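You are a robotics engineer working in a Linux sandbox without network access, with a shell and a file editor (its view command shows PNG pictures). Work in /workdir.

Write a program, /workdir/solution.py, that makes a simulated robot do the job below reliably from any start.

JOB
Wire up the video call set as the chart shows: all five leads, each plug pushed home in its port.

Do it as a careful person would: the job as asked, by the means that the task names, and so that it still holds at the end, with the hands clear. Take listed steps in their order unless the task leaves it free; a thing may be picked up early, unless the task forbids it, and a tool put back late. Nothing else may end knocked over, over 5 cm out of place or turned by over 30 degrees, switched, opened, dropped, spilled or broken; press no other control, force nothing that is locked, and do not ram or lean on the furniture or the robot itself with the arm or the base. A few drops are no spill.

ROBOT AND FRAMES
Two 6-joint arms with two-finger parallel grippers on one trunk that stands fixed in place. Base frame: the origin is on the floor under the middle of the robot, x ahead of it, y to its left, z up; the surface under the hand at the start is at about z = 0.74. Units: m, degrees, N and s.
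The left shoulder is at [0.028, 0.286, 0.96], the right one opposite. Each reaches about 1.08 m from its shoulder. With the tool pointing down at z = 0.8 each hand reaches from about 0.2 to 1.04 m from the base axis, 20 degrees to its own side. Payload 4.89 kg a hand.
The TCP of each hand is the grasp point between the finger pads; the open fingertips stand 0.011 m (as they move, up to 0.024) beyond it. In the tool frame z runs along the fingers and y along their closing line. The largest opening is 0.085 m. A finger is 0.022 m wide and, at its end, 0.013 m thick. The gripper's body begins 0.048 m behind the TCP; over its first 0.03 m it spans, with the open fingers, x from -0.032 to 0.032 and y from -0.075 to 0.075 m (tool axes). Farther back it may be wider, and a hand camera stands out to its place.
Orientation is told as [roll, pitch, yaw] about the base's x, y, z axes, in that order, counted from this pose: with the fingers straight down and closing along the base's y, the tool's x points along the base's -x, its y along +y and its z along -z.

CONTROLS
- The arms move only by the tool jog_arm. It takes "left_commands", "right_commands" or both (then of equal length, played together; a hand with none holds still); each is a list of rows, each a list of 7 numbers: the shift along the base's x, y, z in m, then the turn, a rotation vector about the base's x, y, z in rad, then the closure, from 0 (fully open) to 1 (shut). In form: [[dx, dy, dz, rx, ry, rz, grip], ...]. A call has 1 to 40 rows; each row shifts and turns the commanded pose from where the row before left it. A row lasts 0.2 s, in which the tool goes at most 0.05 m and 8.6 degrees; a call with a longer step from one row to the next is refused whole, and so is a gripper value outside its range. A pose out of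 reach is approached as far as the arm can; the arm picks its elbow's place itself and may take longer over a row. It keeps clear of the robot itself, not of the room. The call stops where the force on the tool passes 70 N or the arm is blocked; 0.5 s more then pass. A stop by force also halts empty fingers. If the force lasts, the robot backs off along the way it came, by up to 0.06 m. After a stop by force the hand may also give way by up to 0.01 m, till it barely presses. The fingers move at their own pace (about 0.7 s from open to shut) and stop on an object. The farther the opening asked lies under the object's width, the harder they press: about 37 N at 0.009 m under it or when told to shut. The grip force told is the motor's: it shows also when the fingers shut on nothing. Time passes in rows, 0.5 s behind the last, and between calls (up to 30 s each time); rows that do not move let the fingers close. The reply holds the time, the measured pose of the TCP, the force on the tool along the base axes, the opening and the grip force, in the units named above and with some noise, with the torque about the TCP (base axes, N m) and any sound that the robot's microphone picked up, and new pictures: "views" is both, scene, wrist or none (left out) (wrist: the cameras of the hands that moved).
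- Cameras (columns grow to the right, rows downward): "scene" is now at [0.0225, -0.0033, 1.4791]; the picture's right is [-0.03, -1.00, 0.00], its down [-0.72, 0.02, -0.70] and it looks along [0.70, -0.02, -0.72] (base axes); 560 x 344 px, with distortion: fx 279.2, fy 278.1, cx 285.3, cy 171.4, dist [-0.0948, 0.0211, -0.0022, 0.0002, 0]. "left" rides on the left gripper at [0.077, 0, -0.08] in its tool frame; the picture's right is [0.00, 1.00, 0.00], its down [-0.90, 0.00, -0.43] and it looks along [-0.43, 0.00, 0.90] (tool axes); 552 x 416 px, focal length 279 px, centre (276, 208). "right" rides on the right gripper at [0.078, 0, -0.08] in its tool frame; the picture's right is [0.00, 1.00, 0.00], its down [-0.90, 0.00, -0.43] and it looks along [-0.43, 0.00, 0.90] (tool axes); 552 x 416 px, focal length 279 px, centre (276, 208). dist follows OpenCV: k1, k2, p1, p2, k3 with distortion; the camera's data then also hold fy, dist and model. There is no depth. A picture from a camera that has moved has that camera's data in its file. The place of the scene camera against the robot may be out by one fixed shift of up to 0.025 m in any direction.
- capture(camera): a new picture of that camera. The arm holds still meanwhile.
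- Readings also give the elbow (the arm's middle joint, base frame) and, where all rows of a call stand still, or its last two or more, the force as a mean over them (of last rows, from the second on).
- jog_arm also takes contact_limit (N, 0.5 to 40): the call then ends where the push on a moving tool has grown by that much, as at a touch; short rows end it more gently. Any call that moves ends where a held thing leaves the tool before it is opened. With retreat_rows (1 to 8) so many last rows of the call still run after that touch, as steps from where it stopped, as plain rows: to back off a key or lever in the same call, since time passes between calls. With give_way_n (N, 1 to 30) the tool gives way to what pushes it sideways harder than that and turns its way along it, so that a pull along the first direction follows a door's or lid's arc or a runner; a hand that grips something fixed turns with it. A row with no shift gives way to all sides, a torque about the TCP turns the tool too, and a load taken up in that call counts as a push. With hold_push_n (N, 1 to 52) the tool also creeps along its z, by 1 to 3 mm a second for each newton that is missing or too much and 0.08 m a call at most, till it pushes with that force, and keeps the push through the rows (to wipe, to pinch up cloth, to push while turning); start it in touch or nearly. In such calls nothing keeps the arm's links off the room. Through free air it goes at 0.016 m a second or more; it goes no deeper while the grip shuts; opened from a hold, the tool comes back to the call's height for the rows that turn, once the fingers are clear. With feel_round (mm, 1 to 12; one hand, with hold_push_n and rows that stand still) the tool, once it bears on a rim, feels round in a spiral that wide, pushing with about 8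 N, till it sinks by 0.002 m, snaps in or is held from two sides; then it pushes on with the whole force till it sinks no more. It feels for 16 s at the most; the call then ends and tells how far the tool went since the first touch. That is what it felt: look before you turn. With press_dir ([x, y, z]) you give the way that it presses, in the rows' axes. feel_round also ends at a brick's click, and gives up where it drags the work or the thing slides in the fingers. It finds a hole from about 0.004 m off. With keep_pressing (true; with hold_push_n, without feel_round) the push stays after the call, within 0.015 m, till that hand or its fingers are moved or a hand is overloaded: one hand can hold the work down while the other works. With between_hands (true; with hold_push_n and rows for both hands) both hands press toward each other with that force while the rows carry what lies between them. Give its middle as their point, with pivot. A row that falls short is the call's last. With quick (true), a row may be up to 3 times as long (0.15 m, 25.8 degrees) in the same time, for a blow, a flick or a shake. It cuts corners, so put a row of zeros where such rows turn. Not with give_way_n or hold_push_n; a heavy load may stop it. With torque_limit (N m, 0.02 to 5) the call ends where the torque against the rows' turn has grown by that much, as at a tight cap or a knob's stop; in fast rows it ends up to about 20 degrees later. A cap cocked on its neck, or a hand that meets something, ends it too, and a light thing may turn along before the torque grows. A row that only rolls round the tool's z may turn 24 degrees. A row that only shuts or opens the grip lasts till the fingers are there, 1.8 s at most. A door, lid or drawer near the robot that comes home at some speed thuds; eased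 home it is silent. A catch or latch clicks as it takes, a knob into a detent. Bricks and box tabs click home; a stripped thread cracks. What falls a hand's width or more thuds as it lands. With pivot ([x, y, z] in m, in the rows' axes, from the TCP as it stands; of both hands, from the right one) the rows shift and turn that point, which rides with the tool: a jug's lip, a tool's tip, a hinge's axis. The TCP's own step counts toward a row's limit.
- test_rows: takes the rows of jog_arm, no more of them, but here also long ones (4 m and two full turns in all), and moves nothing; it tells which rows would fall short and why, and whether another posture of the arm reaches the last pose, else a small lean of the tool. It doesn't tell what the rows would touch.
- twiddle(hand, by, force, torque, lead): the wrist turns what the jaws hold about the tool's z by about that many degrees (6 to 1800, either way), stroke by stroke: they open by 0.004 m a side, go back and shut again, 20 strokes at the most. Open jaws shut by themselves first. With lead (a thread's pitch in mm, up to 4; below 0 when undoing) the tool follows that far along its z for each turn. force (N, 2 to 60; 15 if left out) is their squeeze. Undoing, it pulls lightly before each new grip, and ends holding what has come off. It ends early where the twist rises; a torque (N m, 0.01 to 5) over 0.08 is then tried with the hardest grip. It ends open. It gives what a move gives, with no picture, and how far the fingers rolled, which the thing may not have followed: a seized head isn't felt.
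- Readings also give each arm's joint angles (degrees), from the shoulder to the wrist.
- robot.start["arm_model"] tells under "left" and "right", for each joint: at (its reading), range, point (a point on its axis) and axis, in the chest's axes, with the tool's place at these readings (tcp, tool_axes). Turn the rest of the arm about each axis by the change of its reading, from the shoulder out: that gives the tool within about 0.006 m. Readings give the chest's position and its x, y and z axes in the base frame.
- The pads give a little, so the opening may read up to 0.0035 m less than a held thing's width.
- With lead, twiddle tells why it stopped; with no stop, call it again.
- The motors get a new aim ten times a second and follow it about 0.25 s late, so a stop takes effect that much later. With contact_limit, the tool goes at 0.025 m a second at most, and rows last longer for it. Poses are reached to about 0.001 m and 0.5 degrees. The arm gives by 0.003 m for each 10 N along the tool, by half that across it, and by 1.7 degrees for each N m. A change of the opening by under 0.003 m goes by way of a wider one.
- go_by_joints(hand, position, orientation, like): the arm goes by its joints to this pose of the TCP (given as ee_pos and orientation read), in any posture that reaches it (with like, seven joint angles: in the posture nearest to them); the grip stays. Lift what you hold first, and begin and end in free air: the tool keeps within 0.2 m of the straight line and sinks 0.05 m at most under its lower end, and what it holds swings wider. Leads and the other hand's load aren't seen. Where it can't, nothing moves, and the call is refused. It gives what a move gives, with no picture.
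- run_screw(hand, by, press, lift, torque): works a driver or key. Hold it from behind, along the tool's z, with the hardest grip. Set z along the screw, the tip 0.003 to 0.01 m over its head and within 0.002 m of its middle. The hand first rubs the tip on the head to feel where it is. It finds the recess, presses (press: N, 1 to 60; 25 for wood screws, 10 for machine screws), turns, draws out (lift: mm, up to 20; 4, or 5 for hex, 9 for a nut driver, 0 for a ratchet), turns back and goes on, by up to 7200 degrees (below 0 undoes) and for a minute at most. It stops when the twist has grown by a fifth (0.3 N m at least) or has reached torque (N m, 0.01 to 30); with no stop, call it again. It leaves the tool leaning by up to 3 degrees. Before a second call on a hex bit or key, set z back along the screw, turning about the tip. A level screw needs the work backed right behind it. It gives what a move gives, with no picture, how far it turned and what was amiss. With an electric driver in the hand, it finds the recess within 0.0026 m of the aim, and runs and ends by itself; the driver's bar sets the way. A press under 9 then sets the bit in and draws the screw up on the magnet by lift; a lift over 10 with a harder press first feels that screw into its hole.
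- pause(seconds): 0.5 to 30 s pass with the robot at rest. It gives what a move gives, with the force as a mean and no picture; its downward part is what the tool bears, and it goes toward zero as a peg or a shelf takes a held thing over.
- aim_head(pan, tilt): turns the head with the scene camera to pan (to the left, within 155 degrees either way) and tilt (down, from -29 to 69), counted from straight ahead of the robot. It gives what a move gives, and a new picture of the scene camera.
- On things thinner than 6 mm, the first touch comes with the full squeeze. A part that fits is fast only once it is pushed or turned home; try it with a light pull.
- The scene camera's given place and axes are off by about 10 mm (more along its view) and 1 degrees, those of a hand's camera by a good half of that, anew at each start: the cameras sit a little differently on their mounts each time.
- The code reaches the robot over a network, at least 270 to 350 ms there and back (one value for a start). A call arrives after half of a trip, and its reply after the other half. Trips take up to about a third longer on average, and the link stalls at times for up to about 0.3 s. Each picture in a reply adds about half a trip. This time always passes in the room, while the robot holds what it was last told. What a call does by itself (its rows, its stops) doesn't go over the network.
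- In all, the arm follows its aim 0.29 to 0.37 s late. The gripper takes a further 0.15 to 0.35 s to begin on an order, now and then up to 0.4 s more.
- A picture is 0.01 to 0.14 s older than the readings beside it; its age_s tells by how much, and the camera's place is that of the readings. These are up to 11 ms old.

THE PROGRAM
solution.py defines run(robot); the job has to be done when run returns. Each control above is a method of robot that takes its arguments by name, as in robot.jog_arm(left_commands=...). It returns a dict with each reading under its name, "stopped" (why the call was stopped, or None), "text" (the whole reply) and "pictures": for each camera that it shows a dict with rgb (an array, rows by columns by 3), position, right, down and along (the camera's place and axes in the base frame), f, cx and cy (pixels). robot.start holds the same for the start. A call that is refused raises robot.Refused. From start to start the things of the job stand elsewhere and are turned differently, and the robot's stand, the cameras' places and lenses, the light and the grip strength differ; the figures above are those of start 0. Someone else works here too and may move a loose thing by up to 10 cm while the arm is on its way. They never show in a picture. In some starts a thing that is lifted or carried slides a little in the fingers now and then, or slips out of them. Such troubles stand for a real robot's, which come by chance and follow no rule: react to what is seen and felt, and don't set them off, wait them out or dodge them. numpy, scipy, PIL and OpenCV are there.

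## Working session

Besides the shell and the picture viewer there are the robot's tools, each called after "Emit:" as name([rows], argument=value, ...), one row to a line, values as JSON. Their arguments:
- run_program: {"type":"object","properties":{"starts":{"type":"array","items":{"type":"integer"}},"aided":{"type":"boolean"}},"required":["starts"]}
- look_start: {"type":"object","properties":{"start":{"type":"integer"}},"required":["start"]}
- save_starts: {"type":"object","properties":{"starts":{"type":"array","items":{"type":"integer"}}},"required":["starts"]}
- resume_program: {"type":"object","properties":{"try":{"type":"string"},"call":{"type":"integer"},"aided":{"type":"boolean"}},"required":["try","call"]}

Start 0 reads:
t: 0.0
left_ee_pos: [0.5338, 0.1688, 1.0585]
left_orientation: [0.1, -0.1, 0.1]
left_contact_force: [0.2, 0.2, -0.6]
left_ft_torque: [-0.01, -0.02, -0.01]
left_gripper_width: 0.0855
left_finger_force: 0.1
left_joint angles: [13.4, 5.0, 0.0, 97.3, 102.3, 90.0, 13.5]
left_elbow: [0.0951, 0.4071, 1.3833]
right_ee_pos: [0.6285, -0.3726, 1.009]
right_orientation: [-0.1, -0.1, 0.0]
right_contact_force: [0.3, -0.4, -0.6]
right_ft_torque: [-0.02, -0.01, -0.01]
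right_gripper_width: 0.0851
right_finger_force: 0.1
right_joint angles: [-8.8, 11.2, 0.0, 97.6, 108.8, 90.1, -8.9]
right_elbow: [0.1437, -0.4286, 1.3791]
chest position: [0.0001, -0.0, 0.9606]
chest axes: [[1.0, 0.0004, 0.0], [-0.0004, 1.0, 0.0], [0.0, 0.0, 1.0]]
head pan, tilt: [-1.8, 45.8]
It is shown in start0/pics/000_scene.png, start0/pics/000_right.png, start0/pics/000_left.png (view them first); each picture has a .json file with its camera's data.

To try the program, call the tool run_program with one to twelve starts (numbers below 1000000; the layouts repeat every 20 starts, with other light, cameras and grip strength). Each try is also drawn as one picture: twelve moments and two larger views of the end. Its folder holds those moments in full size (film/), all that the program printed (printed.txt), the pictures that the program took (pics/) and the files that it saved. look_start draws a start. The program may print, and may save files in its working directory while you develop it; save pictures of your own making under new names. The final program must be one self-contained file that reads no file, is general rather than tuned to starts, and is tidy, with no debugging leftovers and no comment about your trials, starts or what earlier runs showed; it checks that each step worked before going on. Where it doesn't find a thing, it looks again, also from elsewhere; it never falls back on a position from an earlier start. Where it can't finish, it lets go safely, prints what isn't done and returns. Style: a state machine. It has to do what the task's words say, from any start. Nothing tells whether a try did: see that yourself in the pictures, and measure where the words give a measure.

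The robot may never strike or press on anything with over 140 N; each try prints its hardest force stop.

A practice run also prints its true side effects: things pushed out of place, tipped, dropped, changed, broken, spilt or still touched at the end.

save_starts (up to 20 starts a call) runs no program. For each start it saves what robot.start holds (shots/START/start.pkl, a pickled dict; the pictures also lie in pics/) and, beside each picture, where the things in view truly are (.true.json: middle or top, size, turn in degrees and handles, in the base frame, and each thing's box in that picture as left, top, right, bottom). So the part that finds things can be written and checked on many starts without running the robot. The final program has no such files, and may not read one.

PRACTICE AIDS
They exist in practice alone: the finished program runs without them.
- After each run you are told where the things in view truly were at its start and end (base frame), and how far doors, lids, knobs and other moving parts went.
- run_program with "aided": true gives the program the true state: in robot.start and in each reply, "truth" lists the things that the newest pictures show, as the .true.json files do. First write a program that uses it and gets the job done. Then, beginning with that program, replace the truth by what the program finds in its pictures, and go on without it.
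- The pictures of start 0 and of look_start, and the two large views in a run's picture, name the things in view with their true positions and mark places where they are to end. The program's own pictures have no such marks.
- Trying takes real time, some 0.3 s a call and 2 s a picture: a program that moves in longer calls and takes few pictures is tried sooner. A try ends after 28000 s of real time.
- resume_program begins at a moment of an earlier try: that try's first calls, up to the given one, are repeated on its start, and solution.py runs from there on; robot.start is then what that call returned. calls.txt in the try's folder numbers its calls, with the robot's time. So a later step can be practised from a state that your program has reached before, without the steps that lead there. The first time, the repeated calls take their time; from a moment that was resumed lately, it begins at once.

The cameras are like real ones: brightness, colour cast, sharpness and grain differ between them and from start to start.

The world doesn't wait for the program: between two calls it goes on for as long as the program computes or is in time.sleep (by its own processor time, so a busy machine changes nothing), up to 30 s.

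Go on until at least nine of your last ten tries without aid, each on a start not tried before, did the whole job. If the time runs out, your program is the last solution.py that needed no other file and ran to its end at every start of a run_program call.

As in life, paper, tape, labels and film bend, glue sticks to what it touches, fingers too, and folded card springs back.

```bash
cd /workdir; ls -laR . | head -50; cat start0/pics/*.json; nproc; free -g; python3 -c "import cv2, numpy, scipy; print(cv2.__version__, numpy.__version__, scipy.__version__)"; pip list 2>/dev/null
```

```text
.:
total 16
drwxr-xr-x  4 agent agent 4096 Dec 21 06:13 .
drwxr-xr-x 22 root  root  4096 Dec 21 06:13 ..
drwxr-xr-x  2 agent agent 4096 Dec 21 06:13 pics
drwxr-xr-x  3 agent agent 4096 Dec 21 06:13 start0

./pics:
total 8
drwxr-xr-x 2 agent agent 4096 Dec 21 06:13 .
drwxr-xr-x 4 agent agent 4096 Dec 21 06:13 ..

./start0:
total 12
drwxr-xr-x 3 agent agent 4096 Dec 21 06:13 .
drwxr-xr-x 4 agent agent 4096 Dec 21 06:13 ..
drwxr-xr-x 2 agent agent 4096 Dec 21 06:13 pics

./start0/pics:
total 856
drwxr-xr-x 2 agent agent   4096 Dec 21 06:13 .
drwxr-xr-x 3 agent agent   4096 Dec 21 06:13 ..
-rw-r--r-- 1 agent agent    194 Jan  1  1970 000_left.json
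-rw-r--r-- 1 agent agent 292084 Jan  1  1970 000_left.png
-rw-r--r-- 1 agent agent    198 Jan  1  1970 000_right.json
-rw-r--r-- 1 agent agent 279323 Jan  1  1970 000_right.png
-rw-r--r-- 1 agent agent    279 Jan  1  1970 000_scene.json
-rw-r--r-- 1 agent agent 275820 Jan  1  1970 000_scene.png
{"position": [0.4573, 0.1675, 1.1402], "right": [-0.001, 1.0, -0.001], "down": [0.9025, 0.0014, 0.4308], "along": [0.4308, -0.0005, -0.9025], "f": 278.7, "cx": 276.0, "cy": 208.0, "age_s": 0.03}{"position": [0.5503, -0.3722, 1.0884], "right": [-0.0015, 1.0, -0.0029], "down": [0.9028, 0.0027, 0.4301], "along": [0.4301, -0.0019, -0.9028], "f": 278.7, "cx": 276.0, "cy": 208.0, "age_s": 0.033}{"position": [0.0225, -0.0033, 1.4791], "right": [-0.0304, -0.9995, 0.0], "down": [-0.7171, 0.0218, -0.6966], "along": [0.6963, -0.0212, -0.7174], "f": 279.2, "cx": 285.3, "cy": 171.4, "fy": 278.1, "dist": [-0.0948, 0.0211, -0.0022, 0.0002, 0], "model": "radial", "age_s": 0.054}2
               total        used        free      shared  buff/cache   available
Mem:               3           0           3           0           0           3
Swap:              0           0           0
4.12.0 2.3.5 1.16.1
```

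View /workdir/start0/pics/000_scene.png

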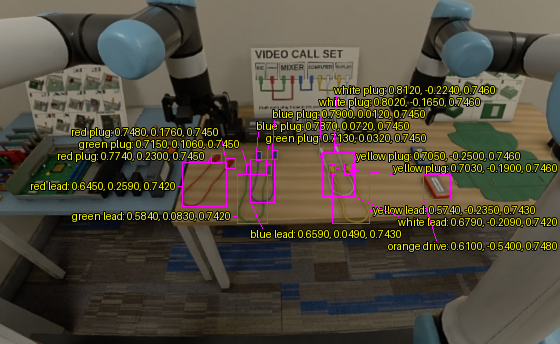

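View /workdir/start0/pics/000_right.png

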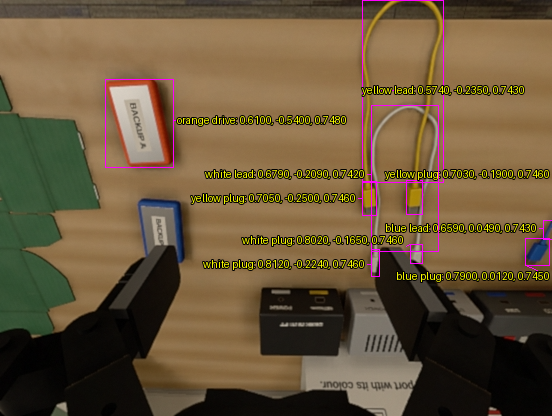

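View /workdir/start0/pics/000_left.png

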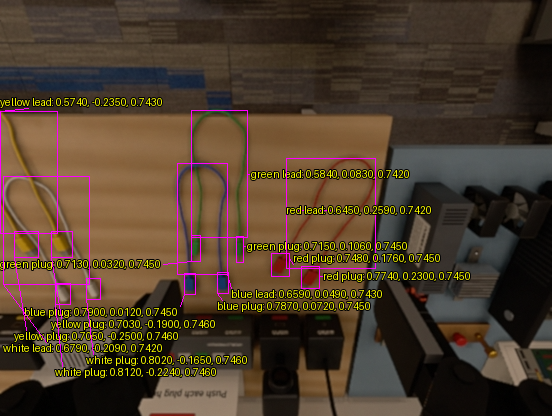

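Emit:
save_starts(starts=[0,1,2,3,4,5,6,7,8,9,10,11,12,13,14,15,16,17,18,19])

```text
shots/0: start.pkl, pics/000_scene.true.json, pics/000_right.true.json, pics/000_left.true.json
shots/1: start.pkl, pics/000_scene.true.json, pics/000_right.true.json, pics/000_left.true.json
shots/2: start.pkl, pics/000_scene.true.json, pics/000_right.true.json, pics/000_left.true.json
shots/3: start.pkl, pics/000_scene.true.json, pics/000_right.true.json, pics/000_left.true.json
shots/4: start.pkl, pics/000_scene.true.json, pics/000_right.true.json, pics/000_left.true.json
shots/5: start.pkl, pics/000_scene.true.json, pics/000_right.true.json, pics/000_left.true.json
shots/6: start.pkl, pics/000_scene.true.json, pics/000_right.true.json, pics/000_left.true.json
shots/7: start.pkl, pics/000_scene.true.json, pics/000_right.true.json, pics/000_left.true.json
shots/8: start.pkl, pics/000_scene.true.json, pics/000_right.true.json, pics/000_left.true.json
shots/9: start.pkl, pics/000_scene.true.json, pics/000_right.true.json, pics/000_left.true.json
shots/10: start.pkl, pics/000_scene.true.json, pics/000_right.true.json, pics/000_left.true.json
shots/11: start.pkl, pics/000_scene.true.json, pics/000_right.true.json, pics/000_left.true.json
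shots/12: start.pkl, pics/000_scene.true.json, pics/000_right.true.json, pics/000_left.true.json
shots/13: start.pkl, pics/000_scene.true.json, pics/000_right.true.json, pics/000_left.true.json
shots/14: start.pkl, pics/000_scene.true.json, pics/000_right.true.json, pics/000_left.true.json
shots/15: start.pkl, pics/000_scene.true.json, pics/000_right.true.json, pics/000_left.true.json
shots/16: start.pkl, pics/000_scene.true.json, pics/000_right.true.json, pics/000_left.true.json
shots/17: start.pkl, pics/000_scene.true.json, pics/000_right.true.json, pics/000_left.true.json
shots/18: start.pkl, pics/000_scene.true.json, pics/000_right.true.json, pics/000_left.true.json
shots/19: start.pkl, pics/000_scene.true.json, pics/000_right.true.json, pics/000_left.true.json
```

```bash
cd /workdir; ls shots/0/pics; cat shots/0/pics/000_scene.true.json; echo; cat shots/0/pics/000_left.true.json; echo; python3 -c "
import pickle
s=pickle.load(open('shots/0/start.pkl','rb'))
for k,v in s.items():
    if k=='pictures':
        for c,p in v.items(): print(c,{a:(b.shape if hasattr(b,'shape') else b) for a,b in p.items()})
    else: print(k,':',v)
"
```

```text
000_left.json
000_left.png
000_left.true.json
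000_right.json
000_right.png
000_right.true.json
000_scene.json
000_scene.png
000_scene.true.json
{"time_s": 0.0, "things": [{"name": "green lead", "centre": [0.584, 0.083, 0.742], "corners": [[0.501, 0.067, 0.742], [0.69, 0.038, 0.746], [0.691, 0.107, 0.745], [0.515, 0.122, 0.742]], "top_z": 0.746, "box": [237, 174, 267, 223]}, {"name": "green plug", "centre": [0.715, 0.106, 0.745], "size": [0.011, 0.011, 0.052], "yaw": -93.0, "tilt": 90, "foot_top_z": [0.74, 0.751], "box": [246, 164, 250, 174]}, {"name": "green plug", "centre": [0.713, 0.032, 0.745], "size": [0.011, 0.011, 0.052], "yaw": -103.0, "tilt": 90, "foot_top_z": [0.74, 0.751], "box": [266, 164, 271, 175]}, {"name": "red lead", "centre": [0.645, 0.259, 0.742], "corners": [[0.561, 0.269, 0.742], [0.727, 0.186, 0.745], [0.754, 0.24, 0.745], [0.587, 0.316, 0.742]], "top_z": 0.745, "box": [182, 162, 226, 206]}, {"name": "red plug", "centre": [0.774, 0.23, 0.745], "size": [0.02, 0.011, 0.049], "yaw": -116.0, "tilt": 90, "foot_top_z": [0.74, 0.751], "box": [211, 153, 221, 163]}, {"name": "red plug", "centre": [0.748, 0.176, 0.745], "size": [0.02, 0.011, 0.049], "yaw": -116.0, "tilt": 90, "foot_top_z": [0.74, 0.751], "box": [225, 158, 235, 168]}, {"name": "blue lead", "centre": [0.659, 0.049, 0.743], "corners": [[0.574, 0.034, 0.746], [0.768, 0.014, 0.745], [0.765, 0.071, 0.745], [0.58, 0.082, 0.744]], "top_z": 0.746, "box": [250, 159, 274, 202]}, {"name": "blue plug", "centre": [0.787, 0.072, 0.745], "size": [0.017, 0.01, 0.047], "yaw": -89.0, "tilt": 90, "foot_top_z": [0.74, 0.749], "box": [256, 151, 261, 160]}, {"name": "blue plug", "centre": [0.79, 0.012, 0.745], "size": [0.017, 0.01, 0.047], "yaw": -95.0, "tilt": 90, "foot_top_z": [0.74, 0.749], "box": [272, 150, 277, 159]}, {"name": "yellow lead", "centre": [0.574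, -0.235, 0.743], "corners": [[0.491, -0.212, 0.742], [0.495, -0.267, 0.742], [0.683, -0.255, 0.746], [0.681, -0.192, 0.746]], "top_z": 0.746, "box": [332, 173, 369, 223]}, {"name": "yellow plug", "centre": [0.703, -0.19, 0.746], "size": [0.015, 0.013, 0.049], "yaw": -84.0, "tilt": 90, "foot_top_z": [0.74, 0.753], "box": [329, 164, 335, 174]}, {"name": "yellow plug", "centre": [0.705, -0.25, 0.746], "size": [0.015, 0.013, 0.049], "yaw": -78.0, "tilt": 90, "foot_top_z": [0.74, 0.753], "box": [344, 163, 352, 174]}, {"name": "white lead", "centre": [0.679, -0.209, 0.742], "corners": [[0.601, -0.189, 0.742], [0.604, -0.244, 0.742], [0.791, -0.227, 0.746], [0.78, -0.167, 0.746]], "top_z": 0.746, "box": [322, 152, 354, 196]}, {"name": "white plug", "centre": [0.802, -0.165, 0.746], "size": [0.012, 0.012, 0.048], "yaw": -84.0, "tilt": 90, "foot_top_z": [0.74, 0.752], "box": [319, 147, 323, 156]}, {"name": "white plug", "centre": [0.812, -0.224, 0.746], "size": [0.012, 0.012, 0.048], "yaw": -83.0, "tilt": 90, "foot_top_z": [0.74, 0.752], "box": [334, 144, 339, 153]}, {"name": "orange drive", "centre": [0.61, -0.54, 0.748], "size": [0.056, 0.1, 0.017], "yaw": -87.0, "tilt": 0, "foot_top_z": [0.74, 0.757], "box": [423, 174, 450, 199]}]}
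{"time_s": 0.0, "things": [{"name": "green lead", "centre": [0.584, 0.083, 0.742], "corners": [[0.501, 0.067, 0.742], [0.69, 0.038, 0.746], [0.691, 0.107, 0.745], [0.515, 0.122, 0.742]], "top_z": 0.746, "box": [191, 110, 247, 237]}, {"name": "green plug", "centre": [0.715, 0.106, 0.745], "size": [0.011, 0.011, 0.052], "yaw": -93.0, "tilt": 90, "foot_top_z": [0.74, 0.751], "box": [236, 236, 243, 262]}, {"name": "green plug", "centre": [0.713, 0.032, 0.745], "size": [0.011, 0.011, 0.052], "yaw": -103.0, "tilt": 90, "foot_top_z": [0.74, 0.751], "box": [191, 235, 200, 261]}, {"name": "red lead", "centre": [0.645, 0.259, 0.742], "corners": [[0.561, 0.269, 0.742], [0.727, 0.186, 0.745], [0.754, 0.24, 0.745], [0.587, 0.316, 0.742]], "top_z": 0.745, "box": [286, 158, 375, 268]}, {"name": "red plug", "centre": [0.774, 0.23, 0.745], "size": [0.02, 0.011, 0.049], "yaw": -116.0, "tilt": 90, "foot_top_z": [0.74, 0.751], "box": [301, 266, 319, 288]}, {"name": "red plug", "centre": [0.748, 0.176, 0.745], "size": [0.02, 0.011, 0.049], "yaw": -116.0, "tilt": 90, "foot_top_z": [0.74, 0.751], "box": [271, 253, 289, 276]}, {"name": "blue lead", "centre": [0.659, 0.049, 0.743], "corners": [[0.574, 0.034, 0.746], [0.768, 0.014, 0.745], [0.765, 0.071, 0.745], [0.58, 0.082, 0.744]], "top_z": 0.746, "box": [177, 163, 227, 274]}, {"name": "blue plug", "centre": [0.787, 0.072, 0.745], "size": [0.017, 0.01, 0.047], "yaw": -89.0, "tilt": 90, "foot_top_z": [0.74, 0.749], "box": [217, 272, 228, 293]}, {"name": "blue plug", "centre": [0.79, 0.012, 0.745], "size": [0.017, 0.01, 0.047], "yaw": -95.0, "tilt": 90, "foot_top_z": [0.74, 0.749], "box": [184, 273, 195, 294]}, {"name": "yellow lead", "centre": [0.574, -0.235, 0.743], "corners": [[0.491, -0.212, 0.742], [0.495, -0.267, 0.742], [0.683, -0.255, 0.746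], [0.681, -0.192, 0.746]], "top_z": 0.746, "box": [0, 111, 57, 233]}, {"name": "yellow plug", "centre": [0.703, -0.19, 0.746], "size": [0.015, 0.013, 0.049], "yaw": -84.0, "tilt": 90, "foot_top_z": [0.74, 0.753], "box": [51, 231, 72, 257]}, {"name": "yellow plug", "centre": [0.705, -0.25, 0.746], "size": [0.015, 0.013, 0.049], "yaw": -78.0, "tilt": 90, "foot_top_z": [0.74, 0.753], "box": [14, 231, 38, 257]}, {"name": "white lead", "centre": [0.679, -0.209, 0.742], "corners": [[0.601, -0.189, 0.742], [0.604, -0.244, 0.742], [0.791, -0.227, 0.746], [0.78, -0.167, 0.746]], "top_z": 0.746, "box": [3, 176, 89, 284]}, {"name": "white plug", "centre": [0.802, -0.165, 0.746], "size": [0.012, 0.012, 0.048], "yaw": -84.0, "tilt": 90, "foot_top_z": [0.74, 0.752], "box": [86, 278, 100, 299]}, {"name": "white plug", "centre": [0.812, -0.224, 0.746], "size": [0.012, 0.012, 0.048], "yaw": -83.0, "tilt": 90, "foot_top_z": [0.74, 0.752], "box": [55, 283, 70, 304]}, {"name": "orange drive", "centre": [0.61, -0.54, 0.748], "size": [0.056, 0.1, 0.017], "yaw": -87.0, "tilt": 0, "foot_top_z": [0.74, 0.757]}]}
stopped : None
text : t: 0.0
left_ee_pos: [0.5338, 0.1688, 1.0585]
left_orientation: [0.1, -0.1, 0.1]
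left_contact_force: [0.2, 0.2, -0.6]
left_ft_torque: [-0.01, -0.02, -0.01]
left_gripper_width: 0.0855
left_finger_force: 0.1
left_joint angles: [13.4, 5.0, 0.0, 97.3, 102.3, 90.0, 13.5]
left_elbow: [0.0951, 0.4071, 1.3833]
right_ee_pos: [0.6285, -0.3726, 1.009]
right_orientation: [-0.1, -0.1, 0.0]
right_contact_force: [0.3, -0.4, -0.6]
right_ft_torque: [-0.02, -0.01, -0.01]
right_gripper_width: 0.0851
right_finger_force: 0.1
right_joint angles: [-8.8, 11.2, 0.0, 97.6, 108.8, 90.1, -8.9]
right_elbow: [0.1437, -0.4286, 1.3791]
chest position: [0.0001, -0.0, 0.9606]
chest axes: [[1.0, 0.0004, 0.0], [-0.0004, 1.0, 0.0], [0.0, 0.0, 1.0]]
head pan, tilt: [-1.8, 45.8]
t : 0.0
left_ee_pos : [0.5338, 0.1688, 1.0585]
left_orientation : [0.1, -0.1, 0.1]
left_contact_force : [0.2, 0.2, -0.6]
left_ft_torque : [-0.01, -0.02, -0.01]
left_gripper_width : 0.0855
left_finger_force : 0.1
left_joint angles : [13.4, 5.0, 0.0, 97.3, 102.3, 90.0, 13.5]
left_elbow : [0.0951, 0.4071, 1.3833]
right_ee_pos : [0.6285, -0.3726, 1.009]
right_orientation : [-0.1, -0.1, 0.0]
right_contact_force : [0.3, -0.4, -0.6]
right_ft_torque : [-0.02, -0.01, -0.01]
right_gripper_width : 0.0851
right_finger_force : 0.1
right_joint angles : [-8.8, 11.2, 0.0, 97.6, 108.8, 90.1, -8.9]
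right_elbow : [0.1437, -0.4286, 1.3791]
chest position : [0.0001, -0.0, 0.9606]
chest axes : [[1.0, 0.0004, 0.0], [-0.0004, 1.0, 0.0], [0.0, 0.0, 1.0]]
head pan, tilt : [-1.8, 45.8]
scene {'position': (3,), 'right': (3,), 'down': (3,), 'along': (3,), 'f': 279.2, 'cx': 285.3, 'cy': 171.4, 'fy': 278.1, 'dist': (5,), 'model': 'radial', 'age_s': 0.054, 'rgb': (344, 560, 3)}
right {'position': (3,), 'right': (3,), 'down': (3,), 'along': (3,), 'f': 278.7, 'cx': 276.0, 'cy': 208.0, 'age_s': 0.033, 'rgb': (416, 552, 3)}
left {'position': (3,), 'right': (3,), 'down': (3,), 'along': (3,), 'f': 278.7, 'cx': 276.0, 'cy': 208.0, 'age_s': 0.03, 'rgb': (416, 552, 3)}
```

```bash
cd /workdir; mkdir -p v; cat > up.py <<'E'
import sys,cv2
a=sys.argv
im=cv2.imread(a[1]); s=float(a[3]) if len(a)>3 else 2
if len(a)>4:
    x0,y0,x1,y1=map(int,a[4:8]); im=im[y0:y1,x0:x1]
cv2.imwrite(a[2],cv2.resize(im,None,fx=s,fy=s,interpolation=cv2.INTER_CUBIC))
E
python3 up.py shots/0/pics/000_scene.png v/a.png 5 160 30 440 240
```

```text
(no output)
```

View /workdir/v/a.png

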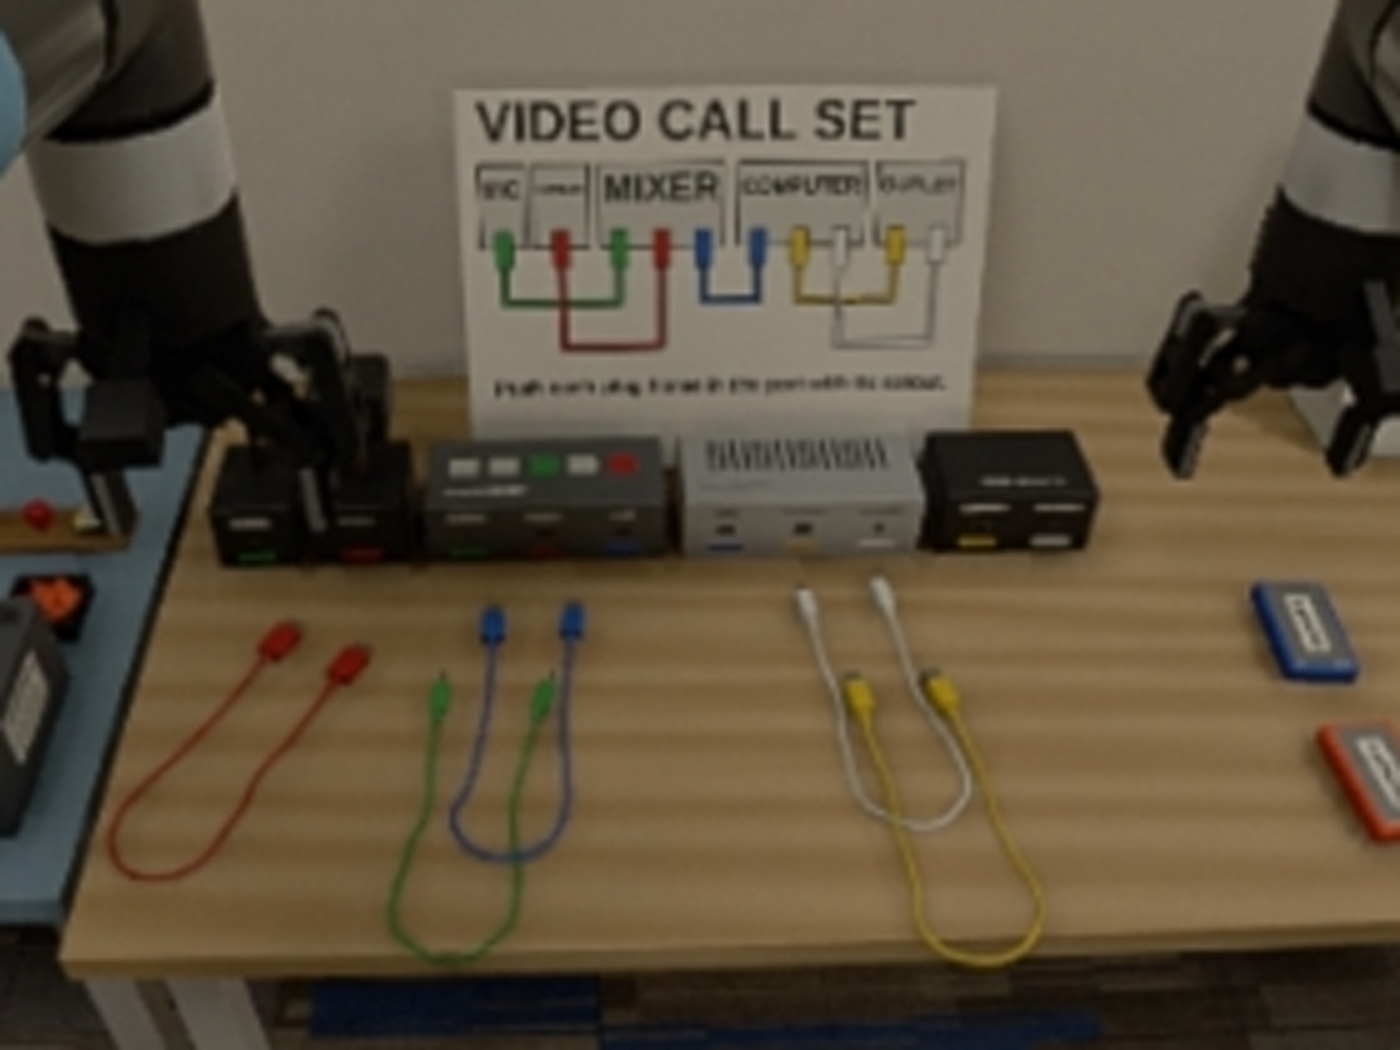

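```bash
cd /workdir; python3 -c "
import cv2,numpy as np
for g in range(5):
    ims=[]
    for s in range(g*4,g*4+4):
        im=cv2.imread(f'shots/{s}/pics/000_scene.png')[20:260,110:460]
        im=cv2.resize(im,None,fx=2.6,fy=2.6,interpolation=cv2.INTER_CUBIC)
        cv2.putText(im,str(s),(10,40),0,1.2,(0,255,255),2)
        ims.append(im)
    cv2.imwrite(f'v/g{g}.png',np.vstack([np.hstack(ims[:2]),np.hstack(ims[2:])]))
"
```

```text
(no output)
```

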